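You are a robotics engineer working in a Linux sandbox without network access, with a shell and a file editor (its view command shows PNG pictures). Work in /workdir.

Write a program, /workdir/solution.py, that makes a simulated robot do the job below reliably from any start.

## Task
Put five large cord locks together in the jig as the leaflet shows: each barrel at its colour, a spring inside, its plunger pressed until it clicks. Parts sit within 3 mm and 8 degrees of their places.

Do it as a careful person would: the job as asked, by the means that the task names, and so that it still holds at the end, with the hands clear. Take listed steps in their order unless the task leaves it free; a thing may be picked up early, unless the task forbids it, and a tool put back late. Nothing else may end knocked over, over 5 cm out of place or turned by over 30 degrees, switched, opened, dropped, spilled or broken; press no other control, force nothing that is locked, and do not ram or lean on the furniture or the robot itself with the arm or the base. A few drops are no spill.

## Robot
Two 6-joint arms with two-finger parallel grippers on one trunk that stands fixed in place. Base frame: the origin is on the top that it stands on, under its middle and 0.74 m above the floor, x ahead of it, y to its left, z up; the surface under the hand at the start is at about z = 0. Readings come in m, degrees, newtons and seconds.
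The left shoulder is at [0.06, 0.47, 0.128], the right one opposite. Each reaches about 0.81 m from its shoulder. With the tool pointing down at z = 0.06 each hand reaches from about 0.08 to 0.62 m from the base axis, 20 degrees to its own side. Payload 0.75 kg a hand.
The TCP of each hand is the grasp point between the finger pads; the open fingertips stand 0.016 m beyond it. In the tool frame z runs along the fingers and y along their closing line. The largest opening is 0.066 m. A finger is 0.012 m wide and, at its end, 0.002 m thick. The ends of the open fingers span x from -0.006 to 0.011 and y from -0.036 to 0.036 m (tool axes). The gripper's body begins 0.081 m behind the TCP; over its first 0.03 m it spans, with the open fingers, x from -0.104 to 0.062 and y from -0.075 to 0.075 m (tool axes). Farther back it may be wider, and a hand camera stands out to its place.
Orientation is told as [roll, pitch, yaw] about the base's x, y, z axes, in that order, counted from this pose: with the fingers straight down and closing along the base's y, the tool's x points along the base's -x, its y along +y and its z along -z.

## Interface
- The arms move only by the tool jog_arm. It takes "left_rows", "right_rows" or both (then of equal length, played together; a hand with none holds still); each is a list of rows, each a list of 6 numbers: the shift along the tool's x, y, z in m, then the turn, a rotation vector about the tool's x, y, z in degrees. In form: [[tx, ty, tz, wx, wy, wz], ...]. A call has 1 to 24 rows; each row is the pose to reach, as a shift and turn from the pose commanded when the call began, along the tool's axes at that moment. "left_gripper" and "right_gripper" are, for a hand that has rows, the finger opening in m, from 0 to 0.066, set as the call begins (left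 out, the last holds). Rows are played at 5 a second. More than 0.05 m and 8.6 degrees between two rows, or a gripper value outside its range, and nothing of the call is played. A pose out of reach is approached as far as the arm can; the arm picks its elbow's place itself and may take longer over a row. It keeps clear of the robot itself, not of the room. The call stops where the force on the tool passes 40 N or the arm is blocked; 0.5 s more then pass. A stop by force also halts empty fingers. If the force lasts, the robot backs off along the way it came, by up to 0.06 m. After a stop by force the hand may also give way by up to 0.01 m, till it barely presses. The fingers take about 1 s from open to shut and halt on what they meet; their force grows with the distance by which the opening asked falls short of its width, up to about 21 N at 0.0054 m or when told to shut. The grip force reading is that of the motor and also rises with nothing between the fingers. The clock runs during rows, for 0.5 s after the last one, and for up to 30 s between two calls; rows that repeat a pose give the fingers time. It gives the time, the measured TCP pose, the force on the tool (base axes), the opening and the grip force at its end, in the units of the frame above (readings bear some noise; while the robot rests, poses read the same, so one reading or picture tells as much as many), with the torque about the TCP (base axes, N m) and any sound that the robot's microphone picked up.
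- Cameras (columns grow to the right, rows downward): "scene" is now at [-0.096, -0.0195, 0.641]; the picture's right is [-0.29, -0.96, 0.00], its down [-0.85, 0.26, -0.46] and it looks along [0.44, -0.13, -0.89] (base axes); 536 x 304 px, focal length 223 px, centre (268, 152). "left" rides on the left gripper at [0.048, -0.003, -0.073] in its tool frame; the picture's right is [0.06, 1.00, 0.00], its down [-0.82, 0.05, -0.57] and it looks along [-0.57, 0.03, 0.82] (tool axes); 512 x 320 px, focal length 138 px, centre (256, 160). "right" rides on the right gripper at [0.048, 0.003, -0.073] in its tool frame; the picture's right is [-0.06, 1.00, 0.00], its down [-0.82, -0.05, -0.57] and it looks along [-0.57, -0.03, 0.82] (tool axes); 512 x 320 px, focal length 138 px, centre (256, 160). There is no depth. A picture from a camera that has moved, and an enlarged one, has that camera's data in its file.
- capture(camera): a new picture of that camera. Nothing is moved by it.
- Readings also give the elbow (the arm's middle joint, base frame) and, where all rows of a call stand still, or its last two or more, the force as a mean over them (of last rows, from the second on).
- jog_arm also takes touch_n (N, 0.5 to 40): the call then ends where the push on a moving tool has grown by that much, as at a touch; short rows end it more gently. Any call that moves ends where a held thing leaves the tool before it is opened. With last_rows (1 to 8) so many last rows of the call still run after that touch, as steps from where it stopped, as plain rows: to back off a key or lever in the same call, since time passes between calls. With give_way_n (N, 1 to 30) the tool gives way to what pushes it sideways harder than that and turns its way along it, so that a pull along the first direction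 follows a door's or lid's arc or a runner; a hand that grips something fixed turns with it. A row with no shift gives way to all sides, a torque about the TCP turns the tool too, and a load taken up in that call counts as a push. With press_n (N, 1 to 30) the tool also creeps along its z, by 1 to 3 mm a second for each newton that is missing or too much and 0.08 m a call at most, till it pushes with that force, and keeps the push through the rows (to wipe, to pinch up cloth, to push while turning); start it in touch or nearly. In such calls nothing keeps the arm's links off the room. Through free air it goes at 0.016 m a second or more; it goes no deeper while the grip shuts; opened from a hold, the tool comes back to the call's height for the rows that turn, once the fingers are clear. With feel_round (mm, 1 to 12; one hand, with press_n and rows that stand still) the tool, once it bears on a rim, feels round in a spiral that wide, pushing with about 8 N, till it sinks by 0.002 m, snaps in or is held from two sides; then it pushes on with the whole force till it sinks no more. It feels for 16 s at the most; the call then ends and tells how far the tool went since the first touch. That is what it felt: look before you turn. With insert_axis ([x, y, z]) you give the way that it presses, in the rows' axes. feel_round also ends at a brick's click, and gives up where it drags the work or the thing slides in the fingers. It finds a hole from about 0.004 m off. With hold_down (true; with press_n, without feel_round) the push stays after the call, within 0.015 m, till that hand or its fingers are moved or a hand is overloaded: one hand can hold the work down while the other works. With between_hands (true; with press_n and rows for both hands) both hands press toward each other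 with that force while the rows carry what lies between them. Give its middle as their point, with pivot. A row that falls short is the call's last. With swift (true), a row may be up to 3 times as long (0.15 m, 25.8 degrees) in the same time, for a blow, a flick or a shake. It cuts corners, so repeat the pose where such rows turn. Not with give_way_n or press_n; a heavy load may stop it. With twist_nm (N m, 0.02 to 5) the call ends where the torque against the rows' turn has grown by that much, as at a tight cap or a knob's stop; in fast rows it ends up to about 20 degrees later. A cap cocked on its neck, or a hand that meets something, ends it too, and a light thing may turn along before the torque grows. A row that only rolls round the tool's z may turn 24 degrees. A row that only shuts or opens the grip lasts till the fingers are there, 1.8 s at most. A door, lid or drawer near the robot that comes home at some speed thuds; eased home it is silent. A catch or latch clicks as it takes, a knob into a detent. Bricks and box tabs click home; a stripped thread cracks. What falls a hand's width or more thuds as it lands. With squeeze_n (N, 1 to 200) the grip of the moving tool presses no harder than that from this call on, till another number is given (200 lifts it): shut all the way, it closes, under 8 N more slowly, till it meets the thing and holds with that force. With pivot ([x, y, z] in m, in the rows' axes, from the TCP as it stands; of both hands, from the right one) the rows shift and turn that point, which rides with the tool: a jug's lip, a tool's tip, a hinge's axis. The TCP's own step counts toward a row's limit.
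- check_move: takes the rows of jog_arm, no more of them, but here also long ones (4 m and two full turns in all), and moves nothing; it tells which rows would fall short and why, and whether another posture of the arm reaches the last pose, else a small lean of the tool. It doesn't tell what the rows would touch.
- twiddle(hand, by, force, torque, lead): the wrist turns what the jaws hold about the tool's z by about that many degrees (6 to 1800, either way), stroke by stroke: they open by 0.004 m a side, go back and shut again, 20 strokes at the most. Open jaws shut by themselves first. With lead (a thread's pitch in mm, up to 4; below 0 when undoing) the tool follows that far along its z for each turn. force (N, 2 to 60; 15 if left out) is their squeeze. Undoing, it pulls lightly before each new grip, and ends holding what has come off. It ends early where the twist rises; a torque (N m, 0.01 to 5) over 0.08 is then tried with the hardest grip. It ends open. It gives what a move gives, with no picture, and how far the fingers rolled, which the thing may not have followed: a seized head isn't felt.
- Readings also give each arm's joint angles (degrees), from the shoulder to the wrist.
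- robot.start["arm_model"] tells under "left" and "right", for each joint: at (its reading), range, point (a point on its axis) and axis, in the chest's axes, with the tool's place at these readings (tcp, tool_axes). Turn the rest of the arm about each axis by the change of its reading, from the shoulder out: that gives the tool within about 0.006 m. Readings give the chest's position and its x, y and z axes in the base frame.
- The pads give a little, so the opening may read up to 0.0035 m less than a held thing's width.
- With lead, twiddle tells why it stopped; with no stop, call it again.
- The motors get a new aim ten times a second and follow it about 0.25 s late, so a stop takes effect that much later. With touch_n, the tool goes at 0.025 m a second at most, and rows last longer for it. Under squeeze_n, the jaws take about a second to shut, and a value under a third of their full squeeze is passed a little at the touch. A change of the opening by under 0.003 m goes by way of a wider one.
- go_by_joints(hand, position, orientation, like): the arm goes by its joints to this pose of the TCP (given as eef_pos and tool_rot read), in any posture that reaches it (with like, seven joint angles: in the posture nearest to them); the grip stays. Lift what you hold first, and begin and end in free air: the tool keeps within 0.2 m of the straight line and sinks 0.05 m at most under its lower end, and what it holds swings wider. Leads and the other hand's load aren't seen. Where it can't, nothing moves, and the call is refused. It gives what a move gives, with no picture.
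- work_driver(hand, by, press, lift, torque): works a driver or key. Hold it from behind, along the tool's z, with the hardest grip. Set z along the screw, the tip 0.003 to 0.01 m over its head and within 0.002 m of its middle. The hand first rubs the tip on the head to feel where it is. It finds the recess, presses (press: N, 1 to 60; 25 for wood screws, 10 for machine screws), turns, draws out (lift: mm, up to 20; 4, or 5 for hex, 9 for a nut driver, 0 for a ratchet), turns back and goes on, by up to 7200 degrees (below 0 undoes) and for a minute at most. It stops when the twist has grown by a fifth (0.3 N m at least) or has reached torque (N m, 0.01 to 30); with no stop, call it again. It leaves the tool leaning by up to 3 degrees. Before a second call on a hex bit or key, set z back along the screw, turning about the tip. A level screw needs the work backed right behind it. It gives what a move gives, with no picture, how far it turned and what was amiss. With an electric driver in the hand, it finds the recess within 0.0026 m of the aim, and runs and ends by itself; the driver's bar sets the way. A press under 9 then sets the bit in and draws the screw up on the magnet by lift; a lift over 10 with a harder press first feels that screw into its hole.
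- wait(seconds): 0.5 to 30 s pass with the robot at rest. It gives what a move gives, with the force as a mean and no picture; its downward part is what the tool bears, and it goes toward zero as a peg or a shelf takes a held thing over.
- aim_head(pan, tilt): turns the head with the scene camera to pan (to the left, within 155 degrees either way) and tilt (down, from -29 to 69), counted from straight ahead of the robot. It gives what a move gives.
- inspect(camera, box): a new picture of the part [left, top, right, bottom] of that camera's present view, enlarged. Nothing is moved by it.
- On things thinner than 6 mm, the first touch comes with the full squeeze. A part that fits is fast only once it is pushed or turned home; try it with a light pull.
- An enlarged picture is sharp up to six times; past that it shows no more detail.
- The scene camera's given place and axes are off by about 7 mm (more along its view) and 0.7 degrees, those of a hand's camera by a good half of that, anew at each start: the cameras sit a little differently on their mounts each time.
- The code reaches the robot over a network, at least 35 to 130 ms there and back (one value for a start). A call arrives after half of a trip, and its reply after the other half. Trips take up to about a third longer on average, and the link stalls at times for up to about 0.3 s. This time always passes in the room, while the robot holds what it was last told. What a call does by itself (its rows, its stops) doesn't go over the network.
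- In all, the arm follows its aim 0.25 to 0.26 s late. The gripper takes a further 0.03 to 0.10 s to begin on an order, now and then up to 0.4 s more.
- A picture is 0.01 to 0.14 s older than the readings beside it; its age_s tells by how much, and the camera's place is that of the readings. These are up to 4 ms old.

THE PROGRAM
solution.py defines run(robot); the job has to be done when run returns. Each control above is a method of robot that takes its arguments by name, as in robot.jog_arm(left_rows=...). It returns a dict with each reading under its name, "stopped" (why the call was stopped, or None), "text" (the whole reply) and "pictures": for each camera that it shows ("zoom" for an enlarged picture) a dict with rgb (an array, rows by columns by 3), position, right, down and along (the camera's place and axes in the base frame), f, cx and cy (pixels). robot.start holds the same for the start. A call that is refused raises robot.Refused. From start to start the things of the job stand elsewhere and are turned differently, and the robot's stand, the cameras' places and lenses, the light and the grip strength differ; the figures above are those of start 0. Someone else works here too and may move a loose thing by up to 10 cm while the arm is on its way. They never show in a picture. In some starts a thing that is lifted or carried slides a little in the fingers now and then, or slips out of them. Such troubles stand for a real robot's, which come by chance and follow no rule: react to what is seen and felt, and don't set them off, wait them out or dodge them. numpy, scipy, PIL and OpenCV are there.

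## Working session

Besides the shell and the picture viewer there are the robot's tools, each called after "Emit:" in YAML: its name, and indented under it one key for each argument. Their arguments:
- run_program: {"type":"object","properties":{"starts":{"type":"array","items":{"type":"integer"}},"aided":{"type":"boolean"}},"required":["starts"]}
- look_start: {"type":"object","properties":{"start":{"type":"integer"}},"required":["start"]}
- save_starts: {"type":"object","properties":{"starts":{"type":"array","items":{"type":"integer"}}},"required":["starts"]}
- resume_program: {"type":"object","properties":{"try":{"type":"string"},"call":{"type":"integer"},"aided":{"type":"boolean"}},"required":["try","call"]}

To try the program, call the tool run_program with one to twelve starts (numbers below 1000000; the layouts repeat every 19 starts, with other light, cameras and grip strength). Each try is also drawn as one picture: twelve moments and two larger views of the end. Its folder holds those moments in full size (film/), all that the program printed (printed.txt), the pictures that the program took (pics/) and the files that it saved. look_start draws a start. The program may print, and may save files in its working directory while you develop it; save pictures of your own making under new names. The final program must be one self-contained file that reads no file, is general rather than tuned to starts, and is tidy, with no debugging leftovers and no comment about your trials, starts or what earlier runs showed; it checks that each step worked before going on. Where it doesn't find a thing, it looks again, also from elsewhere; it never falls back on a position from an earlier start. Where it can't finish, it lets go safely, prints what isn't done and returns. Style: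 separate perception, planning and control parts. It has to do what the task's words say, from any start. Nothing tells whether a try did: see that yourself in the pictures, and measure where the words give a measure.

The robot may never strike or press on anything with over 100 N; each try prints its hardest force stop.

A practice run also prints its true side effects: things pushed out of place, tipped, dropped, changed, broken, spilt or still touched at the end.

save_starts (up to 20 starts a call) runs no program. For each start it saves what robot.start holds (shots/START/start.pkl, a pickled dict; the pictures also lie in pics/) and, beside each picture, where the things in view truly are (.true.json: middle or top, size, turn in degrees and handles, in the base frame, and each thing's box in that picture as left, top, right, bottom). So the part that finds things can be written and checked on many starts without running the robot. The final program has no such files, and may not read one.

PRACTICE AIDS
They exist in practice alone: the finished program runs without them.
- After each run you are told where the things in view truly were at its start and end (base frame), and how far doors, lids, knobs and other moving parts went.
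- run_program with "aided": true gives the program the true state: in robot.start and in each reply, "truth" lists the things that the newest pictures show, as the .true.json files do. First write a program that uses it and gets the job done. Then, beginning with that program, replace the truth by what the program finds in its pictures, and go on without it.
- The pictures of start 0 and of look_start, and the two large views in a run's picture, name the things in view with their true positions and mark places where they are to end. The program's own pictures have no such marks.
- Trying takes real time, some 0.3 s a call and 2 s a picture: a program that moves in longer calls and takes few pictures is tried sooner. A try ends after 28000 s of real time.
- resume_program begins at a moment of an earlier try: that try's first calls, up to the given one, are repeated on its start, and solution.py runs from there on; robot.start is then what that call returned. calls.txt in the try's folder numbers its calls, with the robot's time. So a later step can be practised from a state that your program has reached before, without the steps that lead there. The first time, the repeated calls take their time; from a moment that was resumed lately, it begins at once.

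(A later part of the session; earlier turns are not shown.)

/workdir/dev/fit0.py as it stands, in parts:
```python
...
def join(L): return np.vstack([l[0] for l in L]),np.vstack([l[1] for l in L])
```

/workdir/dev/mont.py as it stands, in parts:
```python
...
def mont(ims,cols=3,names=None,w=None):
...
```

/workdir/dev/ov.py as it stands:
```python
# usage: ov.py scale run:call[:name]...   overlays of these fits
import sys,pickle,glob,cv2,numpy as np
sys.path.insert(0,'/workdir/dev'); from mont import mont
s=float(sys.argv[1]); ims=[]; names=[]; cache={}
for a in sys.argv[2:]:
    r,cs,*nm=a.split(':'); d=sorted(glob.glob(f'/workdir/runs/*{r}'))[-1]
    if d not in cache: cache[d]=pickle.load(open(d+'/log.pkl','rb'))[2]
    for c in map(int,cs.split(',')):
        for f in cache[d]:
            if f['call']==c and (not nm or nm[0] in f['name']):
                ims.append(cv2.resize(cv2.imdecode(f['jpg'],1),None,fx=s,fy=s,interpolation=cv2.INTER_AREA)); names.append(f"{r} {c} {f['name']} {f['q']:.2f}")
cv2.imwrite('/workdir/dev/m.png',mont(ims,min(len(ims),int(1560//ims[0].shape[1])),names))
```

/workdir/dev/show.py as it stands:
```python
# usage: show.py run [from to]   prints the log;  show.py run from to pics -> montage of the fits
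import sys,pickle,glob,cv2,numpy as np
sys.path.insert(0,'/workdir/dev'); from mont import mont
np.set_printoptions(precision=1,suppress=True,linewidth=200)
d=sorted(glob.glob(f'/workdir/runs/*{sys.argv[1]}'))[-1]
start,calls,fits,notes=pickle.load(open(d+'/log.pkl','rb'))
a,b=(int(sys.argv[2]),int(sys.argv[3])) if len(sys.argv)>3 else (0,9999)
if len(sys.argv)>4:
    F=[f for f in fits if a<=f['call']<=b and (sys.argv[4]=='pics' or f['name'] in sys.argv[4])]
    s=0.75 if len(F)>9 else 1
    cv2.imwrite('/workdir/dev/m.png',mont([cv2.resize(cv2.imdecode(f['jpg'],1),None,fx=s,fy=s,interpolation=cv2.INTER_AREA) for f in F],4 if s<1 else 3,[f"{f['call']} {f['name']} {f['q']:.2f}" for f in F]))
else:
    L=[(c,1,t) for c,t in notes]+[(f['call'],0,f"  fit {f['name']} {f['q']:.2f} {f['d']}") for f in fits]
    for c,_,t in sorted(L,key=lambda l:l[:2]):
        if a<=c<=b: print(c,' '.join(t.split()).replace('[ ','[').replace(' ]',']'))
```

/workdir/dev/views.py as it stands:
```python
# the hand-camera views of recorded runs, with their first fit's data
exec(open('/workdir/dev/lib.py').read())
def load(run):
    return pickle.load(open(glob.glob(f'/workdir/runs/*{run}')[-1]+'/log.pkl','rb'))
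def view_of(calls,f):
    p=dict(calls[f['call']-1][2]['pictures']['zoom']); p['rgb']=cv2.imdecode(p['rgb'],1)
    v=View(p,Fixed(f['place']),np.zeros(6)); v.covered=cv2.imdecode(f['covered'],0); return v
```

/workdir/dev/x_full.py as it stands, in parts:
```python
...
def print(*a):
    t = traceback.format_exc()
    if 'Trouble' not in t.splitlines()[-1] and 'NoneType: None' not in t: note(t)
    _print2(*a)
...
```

```bash
cd /workdir; python3 dev/show.py 021_start40 68 240 | grep -v '^[0-9]* land' | cut -c1-170 | head -120
```

```text
68 glide l [0.4 0.2 0.9] [-0. -0. -0.] F [0.2 -1.2 2.9] w 60.1
69 glide l [-0.2 0.6 -0.7] [0. 0.2 0.1] F [0.7 -0.5 2.1] w 60.1
70 glide l [0.3 -0.5 0.4] [-0. -0. -0.] F [-0.6 0.9 2.9] w 60.1
72 glide l [-0.7 3.3 -5.3] [-0.2 1.2 -0.1] F [1.2 -0.6 -6.] w 46.6
73 fit nest plate 0.83 [0.3 0.1 1.1 -0.3 -0.7 -0.]
73 held [2.1 -0. 11.5] [-8.7 0.1]
75 fit nest plate 0.83 [0. 0. 0. 0. -0. 0.1]
75 held [2.1 -0. 11.4] [-8.7 0.1]
76 fit jig 0.72 [0.3 0.6 0.3 -0.1 0.1 0.1]
78 fit nest plate 0.82 [0. -0. -0. 0. -0. -0.]
78 held [2.1 -0. 11.5] [-8.7 0.]
84 fit nest plate 0.82 [-0. 0. 0. 0.1 0. -0.]
84 held [2.1 -0. 11.4] [-8.7 -0.1]
85 glide l [0.6 0.1 0.9] [-0. 0. -0.1] F [0.9 -1.2 1.5] w 46.6
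86 glide l [-0.2 0.9 -1.] [-0. 0. 0.1] F [-2. 2.2 0.6] w 46.6
87 glide l [0. -0.1 0.5] [-0.1 0. -0.] F [1.3 -1.2 1.6] w 46.6
88 glide l [0.7 -0.6 -0.3] [0.1 0. -0.] F [2.1 0. 2.] w 46.6
89 glide l [0. 0.3 -1.] [-0. 0. -0.] F [0.5 -0.3 1.5] w 46.6
90 glide l [-0.1 -0. 1.] [-0. 0.1 -0.] F [-0.2 0.1 3.2] w 46.6
91 glide l [0. -0.1 0.9] [-0. -0.1 -0.] F [1.8 -1.3 8.7] w 46.6
92 glide l [0. 0. 0.9] [-0.1 -0.1 -0.] F [3. -2.9 10.6] w 46.6
93 glide l [-0.1 -0.1 0.] [0.1 -0. -0.1] F [-0.7 1.9 1.] w 46.6
95 glide l [-1.6 2. -4.5] [0.8 1.2 0.1] F [0.3 -0.6 -4.6] w 59.6
96 fit jig 0.80 [0.3 0.2 -0.4 -0. 0.3 -0.1]
96 fit jig 0.86 [-0.3 -0.2 0.9 -0.2 0. 0.3]
96 gap nest plate 1.0
96 SEATED nest plate True False
96 FORCED FLAW nest plate
97 fit jig 0.80 [0.2 -0.1 -0.3 0.1 0.1 -0.]
97 fit jig 0.88 [-0.6 -0.2 0.9 -0.2 -0.1 0.3]
97 gap nest plate 1.1
99 fit jig 0.81 [-0.4 0.5 0.5 -0. -0.1 0.]
99 fit jig 0.86 [-0.4 -0.2 0.8 -0.1 -0. 0.3]
99 gap nest plate 0.9
99 SEATED nest plate True False
99 FORCED FLAW nest plate
100 fit jig 0.80 [0.3 -0.2 0.3 -0.1 0. -0.]
100 fit jig 0.86 [-0.5 -0.2 0.8 0. -0. 0.3]
100 gap nest plate 0.9
102 fit jig 0.82 [0.2 0.1 -0.1 -0.2 0.1 0.1]
102 fit jig 0.87 [-0.8 -0.3 0.8 0.1 -0.1 0.2]
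102 gap nest plate 0.9
105 fit jig 0.76 [9.9 4.7 -11.8 0.6 0.1 0.1]
105 fit jig 0.34 [0.4 -0.9 -1.3 0.3 -1. -0.1]
105 PRINT Again: the nest plate isn't in its place.
107 glide l [-1.8 1.3 -3.2] [0.5 0.8 -0.2] F [1.5 -0.8 -4.3] w 59.6
123 PLAN nest plate left cost 9.2 lean 10 at [331.4 49.3]
125 fit jig 0.70 [-0.3 -0.5 0.1 0.6 -0. -0.2]
128 fit nest plate 0.34 [-9.3 -13.5 18. -0.2 0.7 -1.5]
128 PRINT Again: the nest plate isn't where it was.
130 glide l [-1.1 1.7 -0.1] [-0.4 -0.7 0.] F [0. 0.5 -4.4] w 59.6
146 PLAN nest plate left cost 9.4 lean 0 at [329.7 7.9]
149 fit jig 0.77 [-0.3 0.1 0. 0.5 0.1 -0.1]
152 fit nest plate 0.44 [-3.6 -15.5 18.1 -0.1 -0.3 0.8]
154 fit nest plate 0.40 [-0.1 -0.7 -0.1 -0.2 0. -0.1]
154 PRINT Again: the nest plate isn't where it was.
156 glide l [-1.9 2.3 -4.] [0.8 1.1 0.1] F [0.9 -2.6 -3.7] w 59.6
172 PLAN nest plate left cost 9.2 lean 10 at [332.9 46.1]
174 fit jig 0.71 [-0.4 -1.4 0.1 0.5 -0.1 -0.3]
176 fit nest plate 0.72 [5.1 12.2 18.4 0.1 -0.1 1.7]
178 fit nest plate 0.69 [-0.4 0.3 0.3 -0.2 0.1 0.1]
179 glide l [0.2 0.4 -1.8] [0.2 0.1 0.] F [-0.1 -1.3 3.] w 59.6
180 glide l [-0. 0.1 0.2] [-0. 0. -0.] F [0.6 -1.5 3.5] w 59.6
181 glide l [1. -0.8 0.3] [-0.1 0. -0.] F [0.9 -1.1 2.1] w 59.6
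183 glide l [-7.2 8.7 -38.7] [3.1 4.5 -0.5] F [4.8 -6.7 -26.1] w 46.6
184 fit nest plate 0.74 [-0.4 0.3 0.4 0. 7.1 0.2]
184 held [3.7 -0.1 11.8] [-16.9 0.1]
185 PRINT Again: stopped in row 3 (left hand): the force on the tool passed its limit at 40 N (the readings are from after the stop); the commanded pose is now the measur
187 glide l [-1.3 8.3 -34.8] [2.7 4.7 0.4] F [7.5 -11.8 -26.7] w 46.6
189 PRINT Again: stopped in row 10 (left hand): the held thing left the tool; the commanded pose is now the measured one.
192 glide l [-0.3 1. 7.2] [0. 0.1 -0.] F [1.2 -1.2 -4.2] w 60.1
209 PLAN nest plate left cost 9.1 lean 0 at [282.8 3.1]
212 fit jig 0.67 [-1.2 -4.4 -0.5 0.1 0. -0.]
214 fit nest plate 0.76 [-4.5 -7.7 15.6 1. -2.4 -0.9]
216 fit nest plate 0.71 [0. 0.6 -0. 0.8 -0.1 -0.]
217 glide l [-0.2 0.3 -0.2] [-0. 0.1 0.1] F [0.9 -2.1 2.7] w 60.1
218 glide l [0.1 -0.6 0.3] [-0. 0. -0.] F [0.2 -1. 3.] w 60.1
219 glide l [-0.1 0.7 -0.5] [0.1 0. -0.] F [0.1 -1.2 2.4] w 60.1
221 glide l [-4.9 4.1 -37.8] [-0.4 4.7 0.6] F [7.9 -17.9 -21.8] w 47.5
222 fit nest plate 0.67 [-1. -1.4 -4.1 -5.2 13.1 -1.7]
222 held [2. -0.3 15.8] [-12.7 4.]
223 PRINT Again: stopped in row 3 (left hand): the force on the tool passed its limit at 40 N (the readings are from after the stop); the commanded pose is now the measur
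225 PRINT Again: stopped in row 6 (left hand): the held thing left the tool; the commanded pose is now the measured one.
228 glide l [-0.5 1. 0.9] [0. 0.4 0.3] F [0.7 -0.7 -4.] w 59.6
231 PRINT Not done: nest plate, red barrel, yellow barrel, green barrel, blue barrel, white barrel, spring for the red lock, spring for the yellow lock, spring for the gr
```

View /workdir/runs/021_start40/film.png

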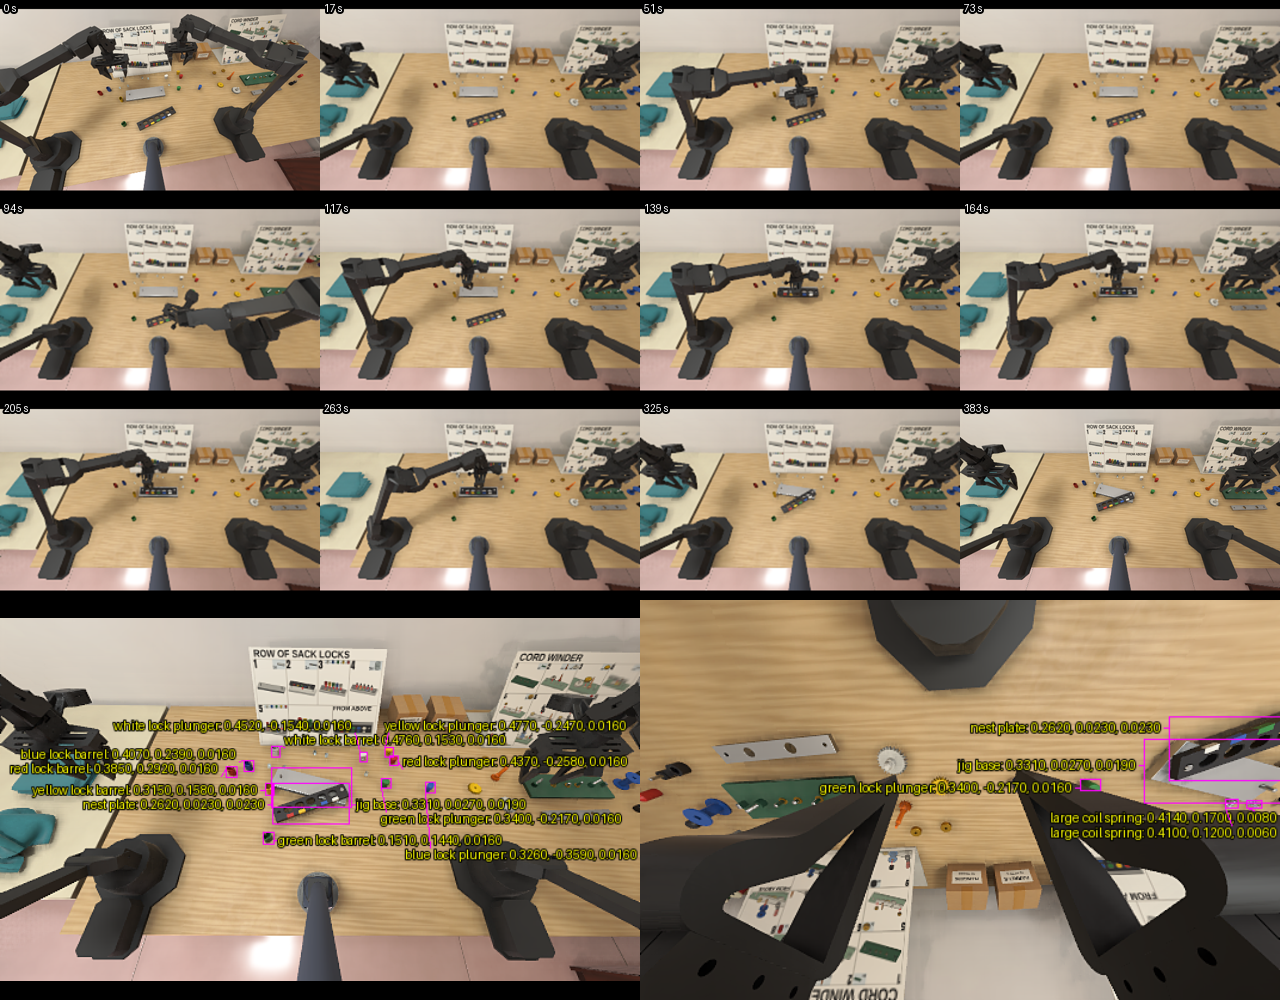

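```bash
cd /workdir && python3 dev/show.py 021_start47 90 200 | grep -v '^[0-9]* land' | grep -v 'fit jig\|SEATED' | cut -c1-150 | head -64; python3 - <<'E'
import pickle
for s in (38,39,42,43):
    st,calls,fits,notes=pickle.load(open(f'/workdir/runs/021_start{s}/log.pkl','rb'))
    print(s,[ (c,' '.join(t.split())[:60]) for c,t in notes if t.split()[0] in('FORCED','NO','FOUND','SEEK','PRINT') or (t.startswith('SEATED') and t.split()[-2]=='False' ) or (t.startswith('gap') and float(t.split()[-1])>3)])
E
```

```text
90 glide l [0. -0. 0.7] [0. -0.1 0.] F [1.9 -0.6 10.] w 46.8
91 glide l [0. 0. 0.] [0. 0. 0.] F [0.6 -0.3 6.] w 46.8
93 glide l [-1.7 2.4 0.5] [0.5 0.7 0.1] F [-0.6 0.5 -5.1] w 59.8
94 gap nest plate 1.5
94 FORCED FLAW nest plate
95 gap nest plate 1.7
97 gap nest plate 1.2
97 FORCED FLAW nest plate
98 gap nest plate 1.1
100 gap nest plate 1.2
102 gap nest plate 0.2
103 glide l [0.3 -0.7 0.] [0. -0. 0.] F [0.8 -2.3 3.1] w 59.8
104 glide l [0.2 -0. 0.3] [0. -0. 0.] F [1.2 -1.4 3.6] w 59.8
105 glide l [0. 0.2 -0.4] [-0.1 -0.1 0.] F [1.1 -1.7 3.5] w 59.8
107 glide l [-1.1 0.8 3.] [-0.2 0.2 -0.2] F [-3.1 4.9 9.2] w 46.8
108 glide l [0. 0. 0.] [0. 0. 0.] F [-0.1 0.2 7.4] w 46.8
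110 glide l [-1.7 2.5 -0.2] [0.4 0.7 0.1] F [0.1 -0.9 -5.6] w 59.8
112 gap nest plate 1.4
112 FORCED FLAW nest plate
113 gap nest plate 1.5
115 gap nest plate 1.4
117 gap nest plate 0.3
118 glide l [-0.2 0.7 -0.9] [0. -0. 0.] F [1.1 -2. 2.8] w 59.8
119 glide l [0.2 -0.2 0.4] [0. -0. 0.] F [0.7 -1.7 4.6] w 59.8
120 glide l [0.2 -0.5 0.] [0. -0. 0.] F [1. -1.5 4.6] w 59.8
122 PRINT Again: stopped in row 9 (left hand): the held thing left the tool; the commanded pose is now the measured one.
125 glide l [-0.9 1. 4.] [0.1 0.2 -0.] F [3.8 -6.4 -0.2] w 60.1
142 PRINT Looking again: the nest plate isn't in sight.
156 PLAN nest plate left cost 9.0 lean 0 at [273.2 99.4]
161 fit nest plate 0.34 [11.9 -15.4 -1.4 -0.2 -0.2 0.5]
161 PRINT Again: the nest plate isn't where it was.
163 glide l [-0.8 1.9 0.9] [-0.3 -0.6 0.1] F [0.1 0.2 -4.9] w 60.1
179 PLAN nest plate left cost 91.1 lean 0 at [298.3 116.3]
181 PRINT Again: the jig isn't where it was.
183 glide l [-2.2 1.9 -0.4] [-0.7 -0.4 -0.] F [-0.1 -0.4 -4.2] w 65.9
199 PLAN nest plate left cost 149.5 lean 0 at [298. 116.9]
38 [(89, 'FORCED FLAW nest plate'), (93, 'FORCED FLAW nest plate'), (165, 'FORCED FLAW yellow barrel'), (168, 'FORCED FLAW yellow barrel'), (197, 'SEEK hand []'), (197, 'FOUND green barrel [ 400.9 -117. ]'), (200, "PRINT Again: the green barrel isn't where it was."), (285, 'FORCED FLAW blue barrel'), (291, 'FORCED FLAW blue barrel'), (305, 'FORCED FLAW blue barrel'), (449, 'SEATED spring for the yellow lock False 1'), (454, 'SEATED spring for the yellow lock False 1'), (500, 'SEEK hand []'), (500, 'FOUND spring for the green lock [-1.9 0.2]'), (599, 'NO PRESS red plunger'), (603, 'gap red plunger 3.1'), (603, 'SEATED red plunger False True'), (620, "SEEK hand ['yellow plunger']"), (635, "SEEK hand ['yellow plunger']"),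 (651, 'SEEK scene []'), (651, 'FOUND yellow plunger [-2.3 -2.8]'), (653, "PRINT Again: the yellow plunger isn't where it was."), (698, 'SEATED yellow plunger True False clicked'), (730, 'NO PRESS green plunger'), (749, "SEEK hand ['blue plunger']"), (764, "SEEK hand ['blue plunger']"), (780, 'SEEK scene []'), (780, 'FOUND blue plunger [407.9 332.1]'), (783, "PRINT Again: the blue plunger isn't where it was."), (830, 'SEATED blue plunger True False clicked'), (858, 'SEATED white plunger True False clicked'), (862, 'PRINT All five locks are put together.')]
39 [(93, 'FORCED FLAW nest plate'), (97, 'FORCED FLAW nest plate'), (169, 'FORCED FLAW yellow barrel'), (172, 'FORCED FLAW yellow barrel'), (201, "SEEK hand ['green barrel']"), (216, "SEEK hand ['green barrel']"), (232, 'SEEK scene []'), (232, 'FOUND green barrel [ 3.3 -6.6]'), (292, 'FORCED FLAW blue barrel'), (297, 'FORCED FLAW blue barrel'), (312, 'FORCED FLAW blue barrel'), (456, 'SEEK hand []'), (456, 'FOUND spring for the green lock [-1.4 0.6]'), (556, 'NO PRESS red plunger'), (575, "SEEK hand ['yellow plunger']"), (590, "SEEK hand ['yellow plunger']"), (606, 'SEEK scene []'), (606, 'FOUND yellow plunger [ 4.2 -6.3]'), (637, 'SEATED yellow plunger True False clicked'), (662, 'NO PRESS green plunger'), (666, 'gap green plunger 3.3'), (666, 'SEATED green plunger False True'), (683, "SEEK hand ['blue plunger']"), (698, "SEEK hand ['blue plunger']"), (714, 'SEEK scene []'), (714, 'FOUND blue plunger [ 4. -5.1]'), (745, 'SEATED blue plunger True False clicked'), (775, 'SEATED white plunger True False clicked'), (779, 'PRINT All five locks are put together.')]
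42 [(88, 'FORCED FLAW nest plate'), (92, 'FORCED FLAW nest plate'), (170, 'FORCED FLAW yellow barrel'), (173, 'FORCED FLAW yellow barrel'), (201, "SEEK hand ['green barrel']"), (216, "SEEK hand ['green barrel']"), (232, 'SEEK scene []'), (232, 'FOUND green barrel [0.7 0.9]'), (266, "PRINT Again: the blue barrel isn't where it was."), (318, 'FORCED FLAW blue barrel'), (324, 'FORCED FLAW blue barrel'), (374, 'FORCED FLAW blue barrel'), (430, 'SEATED spring for the red lock False 1'), (433, 'SEATED spring for the red lock False 1'), (497, 'SEATED spring for the yellow lock False 1'), (500, 'SEATED spring for the yellow lock False 1'), (551, 'SEEK hand []'), (551, 'FOUND spring for the green lock [-0.9 -0.4]'), (604, 'SEATED spring for the blue lock False -1'), (607, 'SEATED spring for the blue lock False -1'), (644, 'SEATED spring for the blue lock False -1'), (680, 'SEATED spring for the blue lock False -1'), (744, 'SEATED spring for the white lock False 1'), (747, 'SEATED spring for the white lock False 1'), (823, 'NO PRESS red plunger'), (827, 'SEATED red plunger False True'), (844, "SEEK hand ['yellow plunger']"), (859, "SEEK hand ['yellow plunger']"), (875, 'SEEK scene []'), (875, 'FOUND yellow plunger [ 1. -2.6]'), (877, "PRINT Again: the yellow plunger isn't where it was."), (929, 'SEATED yellow plunger True False clicked'), (962, 'NO PRESS green plunger'), (981, "SEEK hand ['blue plunger']"), (996, "SEEK hand ['blue plunger']"), (1012, "SEEK scene ['blue plunger']"), (1026, 'SEEK scene []'), (1026, 'FOUND blue plunger [0.6 0. ]'), (1058, 'SEATED blue plunger True False clicked'), (1089, 'SEATED white plunger True False clicked'), (1093, 'PRINT All five locks are put together.')]
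43 [(90, 'FORCED FLAW nest plate'), (93, 'FORCED FLAW nest plate'), (108, 'FORCED FLAW nest plate'), (231, 'FORCED FLAW yellow barrel'), (234, 'FORCED FLAW yellow barrel'), (262, "SEEK hand ['green barrel']"), (277, "SEEK hand ['green barrel']"), (293, 'SEEK scene []'), (293, 'FOUND green barrel [0.6 0. ]'), (350, 'FORCED FLAW blue barrel'), (353, 'FORCED FLAW blue barrel'), (370, 'FORCED FLAW blue barrel'), (513, 'SEATED spring for the yellow lock False 1'), (516, 'SEATED spring for the yellow lock False 1'), (548, 'SEATED spring for the yellow lock False 1'), (604, 'SEEK hand []'), (604, 'FOUND spring for the green lock [2.3 0.2]'), (708, 'NO PRESS red plunger'), (727, "SEEK hand ['yellow plunger']"), (742, "SEEK hand ['yellow plunger']"), (758, 'SEEK scene []'), (758, 'FOUND yellow plunger [-0. -0.8]'), (793, 'SEATED yellow plunger True False clicked'), (816, 'NO PRESS green plunger'), (834, "SEEK hand ['blue plunger']"), (849, "SEEK hand ['blue plunger']"), (865, "SEEK scene ['blue plunger']"), (879, 'SEEK scene []'), (879, 'FOUND blue plunger [1.4 1.9]'), (908, 'SEATED blue plunger True False clicked'), (939, 'SEATED white plunger True False clicked'), (943, 'PRINT All five locks are put together.')]
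```

```bash
cd /workdir && python3 - <<'E'
import pickle,numpy as np
for s in (38,39,42,43):
    st,calls,fits,notes=pickle.load(open(f'/workdir/runs/021_start{s}/log.pkl','rb'))
    print(s,[(i,r['heard']) for i,(n,k,r) in enumerate(calls,1) if isinstance(r,dict) and 'heard' in r],[(c,t[3:]) for c,t in notes if t.startswith('NO P')],[(c,t.split()[1],t.split()[-1]) for c,t in notes if t.startswith('gap') and 'plunger' in t])
    last={}
    for n,k,r in calls:
        if isinstance(r,dict):
            for t in r.get('truth',[]):
                if 'plunger' in t['name']: last[t['name']]=t
    print([(k[:6],v['centre'][2],v['size'][2]) for k,v in last.items()])
print(last['red lock plunger'])
E
python3 dev/show.py 021_start39 552 560 | cut -c1-150;  python3 dev/show.py 021_start39 628 637 | cut -c1-150
```

```text
38 [(693, 'snap'), (825, 'snap'), (853, 'snap')] [(599, 'PRESS red plunger'), (730, 'PRESS green plunger')] [(603, 'red', '3.1'), (607, 'red', '2.4'), (698, 'yellow', '1.3'), (734, 'green', '2.1'), (830, 'blue', '1.6'), (858, 'white', '2.1')]
[('red lo', 0.052, 0.031), ('yellow', 0.051, 0.031), ('green ', 0.052, 0.031), ('blue l', 0.051, 0.031)]
39 [(632, 'snap'), (740, 'snap'), (770, 'snap')] [(556, 'PRESS red plunger'), (662, 'PRESS green plunger')] [(560, 'red', '1.5'), (637, 'yellow', '1.0'), (666, 'green', '3.3'), (670, 'green', '1.5'), (745, 'blue', '1.0'), (775, 'white', '1.9')]
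[('red lo', 0.052, 0.031), ('yellow', 0.051, 0.031), ('green ', 0.052, 0.031), ('blue l', 0.051, 0.031), ('white ', 0.051, 0.031)]
42 [(924, 'snap'), (1053, 'snap'), (1084, 'snap')] [(823, 'PRESS red plunger'), (962, 'PRESS green plunger')] [(827, 'red', '3.0'), (831, 'red', '3.0'), (929, 'yellow', '1.0'), (966, 'green', '2.0'), (1058, 'blue', '0.8'), (1089, 'white', '0.9')]
[('red lo', 0.052, 0.031), ('yellow', 0.051, 0.031), ('green ', 0.052, 0.031), ('blue l', 0.051, 0.031), ('white ', 0.051, 0.031)]
43 [(788, 'snap'), (903, 'snap'), (934, 'snap')] [(708, 'PRESS red plunger'), (816, 'PRESS green plunger')] [(712, 'red', '2.1'), (793, 'yellow', '0.8'), (819, 'green', '2.3'), (908, 'blue', '1.0'), (939, 'white', '2.0')]
[('red lo', 0.052, 0.031), ('yellow', 0.051, 0.031), ('green ', 0.052, 0.031), ('blue l', 0.051, 0.031), ('white ', 0.051, 0.031)]
{'name': 'red lock plunger', 'centre': [0.341, 0.127, 0.052], 'size': [0.026, 0.02, 0.031], 'yaw': 90.0, 'tilt': 0, 'foot_top_z': [0.037, 0.068]}
552 fit plunger 0.84 [0.1 -0. 0. -0.1 -0. 0.2]
552 held [5.4 -0.2 19.2] [-19.9 0.3]
553 fit jig 0.71 [1. -0.5 -0.1 -0.2 -0.2 0.]
554 glide r [0.2 -0.3 1.] [-0.1 0.1 -0.] F [1.4 1.8 2.9] w 18.5
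555 glide r [-0.1 -0. 0.7] [-0. -0.1 -0.] F [1.3 0.8 2.9] w 18.5
556 glide r [0.2 0.2 -0.2] [-0. 0.1 -0.] F [-0.6 0.2 3.] w 18.5
556 NO PRESS red plunger
557 glide r [-0. -0. 0.1] [-0. -0. -0.] F [-1.4 -0.9 2.7] w 18.5
559 glide r [-1.1 -2.5 -1.8] [-0.5 0.8 0.1] F [8.4 13.9 -0.5] w 32.5
560 fit jig 0.71 [0. 0.3 -0.5 -0. 0. 0.]
560 fit jig 0.79 [-0. 0.5 1.4 0.1 0.1 -0.]
560 gap red plunger 1.5
560 SEATED red plunger True False
560 HIDDEN yellow plunger
628 glide r [-0.2 -0.5 -2.4] [0.1 -0.2 0.1] F [2.3 2.6 2.4] w 18.5
629 glide r [0.1 0.2 0.8] [0. 0. -0.] F [0. -0.8 2.] w 18.5
630 glide r [-0.1 -0.1 -0.4] [0.1 -0.1 -0.] F [-1.7 -4.1 1.6] w 18.5
631 glide r [0.2 0.4 2.5] [-0.3 -0.1 0.1] F [-2.1 -4.1 3.3] w 18.5
632 glide r [0.1 1. 2.] [-0.2 0.1 -0.3] F [1. -0.9 7.4] w 18.5
633 glide r [0.2 1.2 2.9] [-0. 0.4 -0.3] F [-1.2 -2.2 8.8] w 18.5
634 glide r [0.1 -0.1 0.1] [0.1 0.1 0.1] F [-1.9 -3.6 4.1] w 18.5
636 glide r [-1.5 -2.7 -3.7] [0.6 -0.8 -0.] F [0.2 0.4 -4.] w 32.5
637 fit jig 0.71 [-0.3 0.5 0.2 0.2 0.2 0.]
637 fit jig 0.78 [-0.4 0.3 1.3 0.1 -0.5 0.4]
637 gap yellow plunger 1.0
637 SEATED yellow plunger True False clicked
637 PLAN green plunger right cost 0.2 lean 10 at [284.1 -256.7]
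```

```bash
cd /workdir && cat > dev/t15.py <<'E'
exec(open('/workdir/dev/views.py').read())
ims=[];names=[]
for a in sys.argv[1:]:
    run,c=a.split(':'); start,calls,fits,notes=load(run); c=int(c)
    T=[cv2.imdecode(calls[i][2]['pictures']['zoom']['rgb'],1) for i in range(c-12,c)]
    im=np.vstack([np.hstack(T[4*r:4*r+4]) for r in range(3)])[:,:,::-1]
    ims.append(cv2.resize(im,None,fx=0.38,fy=0.38,interpolation=cv2.INTER_AREA)); names.append(a)
cv2.imwrite('/workdir/dev/m.png',mont(ims,2,names))
E
python3 dev/t15.py 021_start38:197 021_start42:201 021_start42:216 021_start39:698; python3 - <<'E'
import pickle,glob,collections
for d in sorted(glob.glob('/workdir/runs/01[89]*')+glob.glob('/workdir/runs/020*')):
    calls=pickle.load(open(d+'/log.pkl','rb'))[1]
    print(d[-11:],dict(collections.Counter(r['heard'] for n,k,r in calls if isinstance(r,dict) and 'heard' in r)),end='; ')
E
```

```text
/018_start0 {'snap': 5}; /018_start1 {'snap': 5}; /018_start2 {'snap': 5}; /018_start3 {}; /018_start4 {'snap': 5}; /018_start5 {'snap': 5}; 019_start10 {'snap': 5}; 019_start11 {'snap': 5}; 019_start12 {}; 019_start13 {'snap': 5}; 019_start14 {'snap': 5}; 019_start15 {'snap': 5}; 019_start16 {'snap': 4}; /019_start3 {'snap': 5}; /019_start6 {'snap': 5}; /019_start7 {}; /019_start8 {}; /019_start9 {'snap': 5}; 020_start12 {'snap': 5}; 020_start17 {'snap': 5}; 020_start18 {'snap': 5}; /020_start6 {'snap': 5}; /020_start7 {'snap': 5}; /020_start8 {'snap': 5}; 
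```

View /workdir/dev/m.png

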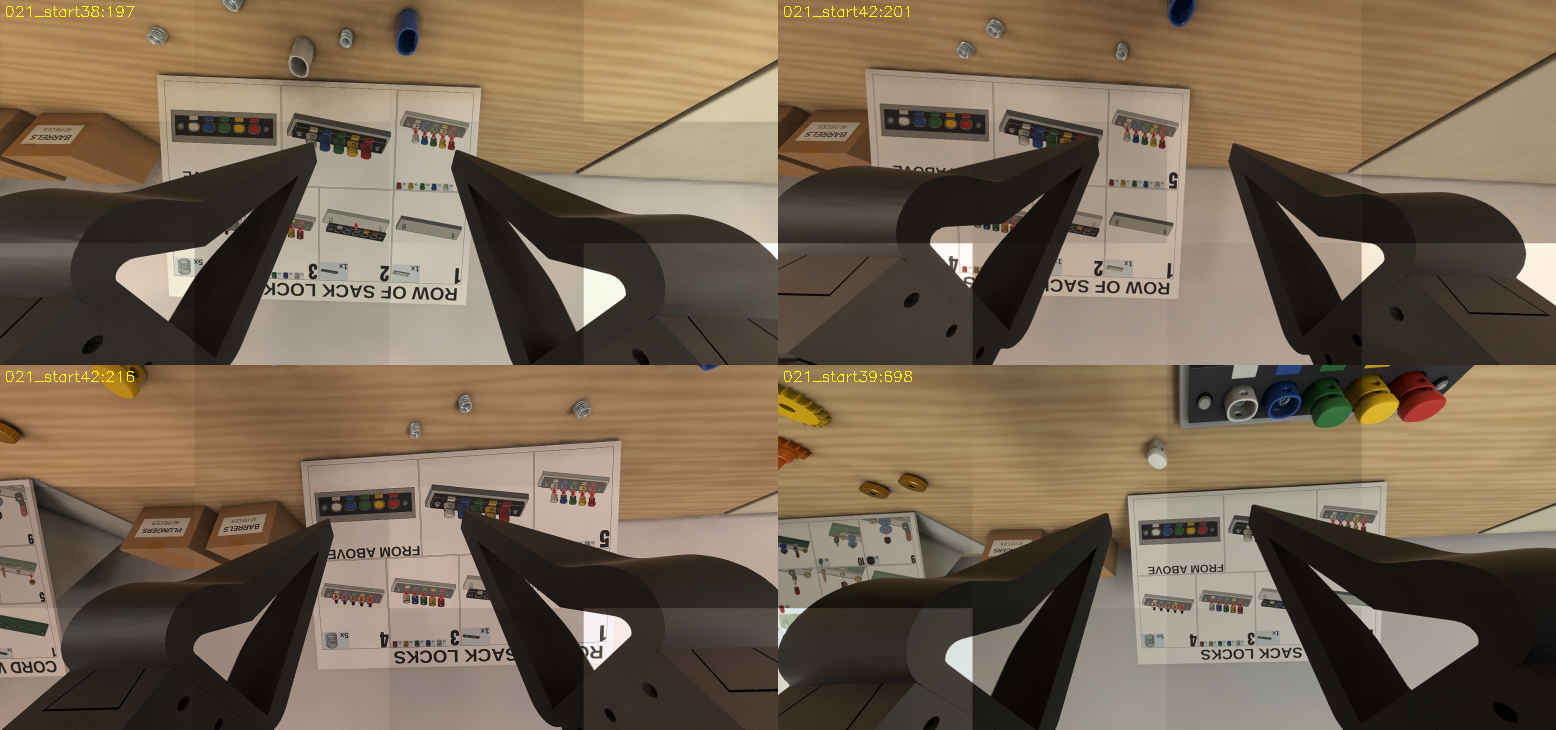

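```bash
cd /workdir && cat dev/tr.py | head -20; python3 - <<'E'
import pickle,numpy as np
for s,c in((38,653),(42,877)):
    st,calls,fits,notes=pickle.load(open(f'/workdir/runs/021_start{s}/log.pkl','rb'))
    last=None
    for i,(n,k,r) in enumerate(calls,1):
        if isinstance(r,dict):
            for t in r.get('truth',[]):
                if t['name']=='yellow lock plunger' and i<c+40 and t['centre']!=last: last=t['centre']; print(s,i,last,end='; ')
    print()
E
python3 dev/drops.py 021 | cut -c1-120; python3 dev/sum.py 021 | grep -v 'SEATED\|PRINT\|Again' | cut -c1-150 | head -50
```

```text
import sys,pickle,glob
d=sorted(glob.glob(f'/workdir/runs/*{sys.argv[1]}'))[-1]
s,c,f,n=pickle.load(open(d+'/log.pkl','rb')); last={}
for i,(name,k,r) in enumerate(c,1):
    if not int(sys.argv[2])<=i<=int(sys.argv[3]) or not isinstance(r,dict): continue
    snd=[l for l in r['text'].split('\n') if 'sound' in l.lower() or 'hear' in l.lower() or 'click' in l]
    if snd: print(i,snd)
    if not r['pictures']: continue
    for t in r.get('truth',[]):
        if any(w in t['name'] for w in sys.argv[4].split(',')):
            key=(t['name'],tuple(t['centre']),t['tilt'])
            if key not in last and (len(sys.argv)<6 or t['centre'][2]>float(sys.argv[5])): last[key]=1; print(i,t['name'],t['centre'],'yaw',t['yaw'],'tilt',t['tilt'],t['foot_top_z'])
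38 1 [0.328, -0.426, 0.016]; 38 680 [0.326, -0.427, 0.11]; 38 681 [0.327, -0.427, 0.11]; 38 682 [0.239, -0.011, 0.1]; 38 685 [0.24, -0.009, 0.077]; 38 686 [0.24, -0.009, 0.068]; 38 689 [0.24, -0.009, 0.062]; 38 690 [0.24, -0.009, 0.058]; 38 691 [0.24, -0.009, 0.053]; 38 692 [0.24, -0.008, 0.052]; 
42 1 [0.297, -0.36, 0.016]; 42 906 [0.295, -0.36, 0.109]; 42 908 [0.24, -0.01, 0.101]; 42 911 [0.24, -0.009, 0.076]; 42 912 [0.24, -0.008, 0.068]; 42 913 [0.239, -0.009, 0.069]; 42 914 [0.24, -0.01, 0.067]; 42 915 [0.24, -0.009, 0.069]; 
start42 430 l along -0.6 across 0.8 foot 44.6 tilt 1 -> 31 []
start43 513 l along -0.7 across 0.7 foot 42.8 tilt 17 -> 26 []
start38 449 r along -1.3 across -0.2 foot 41.7 tilt 18 -> 30 []
start42 744 r along -1.4 across 0.7 foot 43.2 tilt 1 -> 27 []
start42 604 r along -1.7 across 0.5 foot 43.5 tilt 14 -> 46 []
start42 497 l along 2.6 across -0.6 foot 45.6 tilt 16 -> 28 []
start39 510 r along -2.8 across -2.0 foot 42.0 tilt 14 -> 25 []
20 mean [-0.32 -0.16 43.87  7.   10.65] std [ 1.33  0.84  1.93  7.13 15.04]
ok along [0.1 0.2 0.3 0.9 1.1 1.1 1.2 1.2 1.2 1.3 1.3 2.1] across [0.5 0.7 0.7 0.7 0.9 0.9 1.4 1.6] foot [42.9 42.9 43.9
021_start38 862 minq fing:0.95@45 base:0.63@48 nest:0.67@64 jig:0.61@545 barr:0.25@200 spri:0.19@500 plun:0.3@653
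    [('snap', 3)] [] Fmax 32
    132 WIGGLE 0.003 [ 0.2 1.4 -8. ] F [ 0.7 -3.4 0.9]
    197 green barrel left cost 112.9 lean 30
    350 WIGGLE 0.003 [-0.1 -0.7 -3.8] F [0.8 0.6 0.2]
    389 WIGGLE 0.003 [ 0.2 0.8 -11.6] F [ 4.3 -12.1 5.1]
    780 blue plunger left cost 154.3 lean 30
    862 All five locks are put together.
021_start39 779 minq fing:0.98@26 base:0.69@47 nest:0.73@57 jig:0.62@75 barr:0.25@201 spri:0.0@456 plun:0.6@749
    [('snap', 3)] [] Fmax 17
    779 All five locks are put together.
021_start40 231 minq fing:0.97@26 base:0.61@47 nest:0.34@128 jig:0.34@105
    [] [] Fmax 30
    123 nest plate left cost 9.2 lean 10
    146 nest plate left cost 9.4 lean 0
    172 nest plate left cost 9.2 lean 10
    209 nest plate left cost 9.1 lean 0
    231 Not done: nest plate, red barrel, yellow barrel, green barrel, blue barrel, white ba
021_start42 1093 minq fing:0.92@26 base:0.51@38 nest:0.68@31 jig:0.58@457 barr:0.06@266 spri:0.02@551 plun:0.36@877
    [('snap', 3)] [] Fmax 19
    79 WIGGLE 0.003 [-0.8 -0.4 -9.1] F [ 0.1 1.1 -0.3]
    132 WIGGLE 0.003 [-0.4 0.3 -4.8] F [ 1. -5. 1.2]
    309 WIGGLE 0.003 [ 0.3 0.3 -3.5] F [ 0.9 -4.8 0.6]
    369 WIGGLE 0.003 [-0.5 -0.8 -4.1] F [-1.5 -1.5 -0.4]
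    403 WIGGLE 0.003 [ -0.1 1.7 -12. ] F [ 3.6 -9.6 5.7]
    711 WIGGLE 0.003 [-0.4 -1.1 -4.8] F [-1.1 0.4 -1.1]
    779 WIGGLE 0.003 [-1. -1.6 -8.5] F [ 0.8 0.8 -0.2]
    1093 All five locks are put together.
021_start43 943 minq fing:0.98@26 base:0.69@46 nest:0.72@51 jig:0.62@651 barr:0.62@439 spri:0.03@604 plun:0.68@799
    [('snap', 3)] [] Fmax 19
    293 green barrel left cost 3.2 lean 0
    686 red plunger right cost 3.1 lean 30
    943 All five locks are put together.
021_start47 278 minq fing:0.96@44 base:0.56@47 nest:0.34@161 jig:0.4@181
    [] [] Fmax 14
    142 Looking again: the nest plate isn't in sight.
    156 nest plate left cost 9.0 lean 0
    179 nest plate left cost 91.1 lean 0
    199 nest plate left cost 149.5 lean 0
    230 nest plate left cost 9.0 lean 0
    261 nest plate left cost 9.0 lean 0
    278 Not done: nest plate, red barrel, yellow barrel, green barrel, blue barrel, white ba
```

```bash
cd /workdir && python3 dev/ov.py 0.75 021_start38:651,653 021_start42:875,877 >/dev/null; python3 dev/show.py 021_start38 381 392 | grep -v 'fit\|held' | cut -c1-130; python3 dev/show.py 021_start42 398 406 | grep -v 'fit\|held' | cut -c1-130;  python3 dev/show.py 021_start42 75 82 | grep -v 'fit\|held' | cut -c1-130; python3 dev/show.py 021_start38 128 135 | grep -v 'fit\|held' | cut -c1-130
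```

```text
383 land l [0.5 -0. 1.5] [0. -0. -0.1] q [72. 44. 54. 4. 63. 160.]
386 glide l [0. -0.2 0.] [0.1 -0.1 -0.1] F [-0.6 0.2 3.6] w 18.9
387 glide l [0. -0.8 2.1] [0. 0.2 -0.] F [0.2 -0.1 7.2] w 18.9
388 glide l [-0.4 -1. 5.1] [-0. 0.6 0.] F [0.7 -3.7 12.5] w 18.9
389 WIGGLE 0.003 [0.2 0.8 -11.6] F [4.3 -12.1 5.1]
390 glide l [0.2 -0.6 2.7] [0.1 0.2 -0.1] F [2.6 -12.3 6.1] w 18.9
391 glide l [0. 0. 0.] [0. -0. -0.] F [-0.7 2.3 3.] w 18.9
400 glide l [0.6 -0.8 0.1] [0. -0.1 -0.] F [-1.4 0.1 4.2] w 19.0
401 glide l [0. -0.1 4.9] [-0.1 0.1 -0.] F [-1. 3.5 9.7] w 19.0
402 glide l [0.3 -1.6 2.3] [-0.1 0.4 0.3] F [-0.3 -2.1 10.4] w 19.0
403 WIGGLE 0.003 [-0.1 1.7 -12.] F [3.6 -9.6 5.7]
404 glide l [0.3 -0.6 2.6] [0.2 0.4 -0.3] F [2. -7.3 7.3] w 19.0
405 glide l [-0.1 -0.4 0.1] [0.1 0.1 -0.2] F [-2.6 9.3 2.5] w 19.0
76 glide r [0.2 0.4 1.4] [0. 0.1 0.1] F [-0.1 0.5 3.9] w 46.8
77 glide r [-0.1 -0.7 2.6] [-0.1 -0. -0.1] F [0.4 1.5 11.9] w 46.8
78 glide r [-0.1 -0.7 2.9] [-0.2 -0.1 0.2] F [-1.2 -2. 15.2] w 46.8
79 WIGGLE 0.003 [-0.8 -0.4 -9.1] F [0.1 1.1 -0.3]
80 glide r [0.5 0.1 2.3] [0.1 -0.2 0.] F [0.1 -1.9 1.7] w 46.8
81 glide r [0. 0. 1.] [0.1 -0.2 0.] F [0.2 0.3 1.6] w 46.8
82 glide r [0. 0.3 1.3] [0.1 -0.1 0.1] F [1.3 0.8 3.7] w 46.8
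129 glide l [0.3 -0.7 1.7] [-0. 0. -0.] F [0. -1.5 3.8] w 18.9
130 glide l [0.2 -0.2 2.5] [-0. -0.1 -0.] F [-0.1 -0.9 8.] w 18.9
131 glide l [-0.2 0.7 1.5] [-0. 0.1 -0.] F [-0.5 0.1 14.] w 18.9
132 WIGGLE 0.003 [0.2 1.4 -8.] F [0.7 -3.4 0.9]
133 glide l [-0.1 -0.6 1.9] [-0.1 -0.2 -0.] F [1.5 -1.9 1.1] w 18.9
134 glide l [-0. 0.5 0.7] [-0. 0. -0.] F [1.6 -3.8 1.1] w 18.9
135 glide l [0.5 -0.7 1.9] [0.1 -0.3 -0.3] F [1.5 -4.9 10.] w 18.9
```

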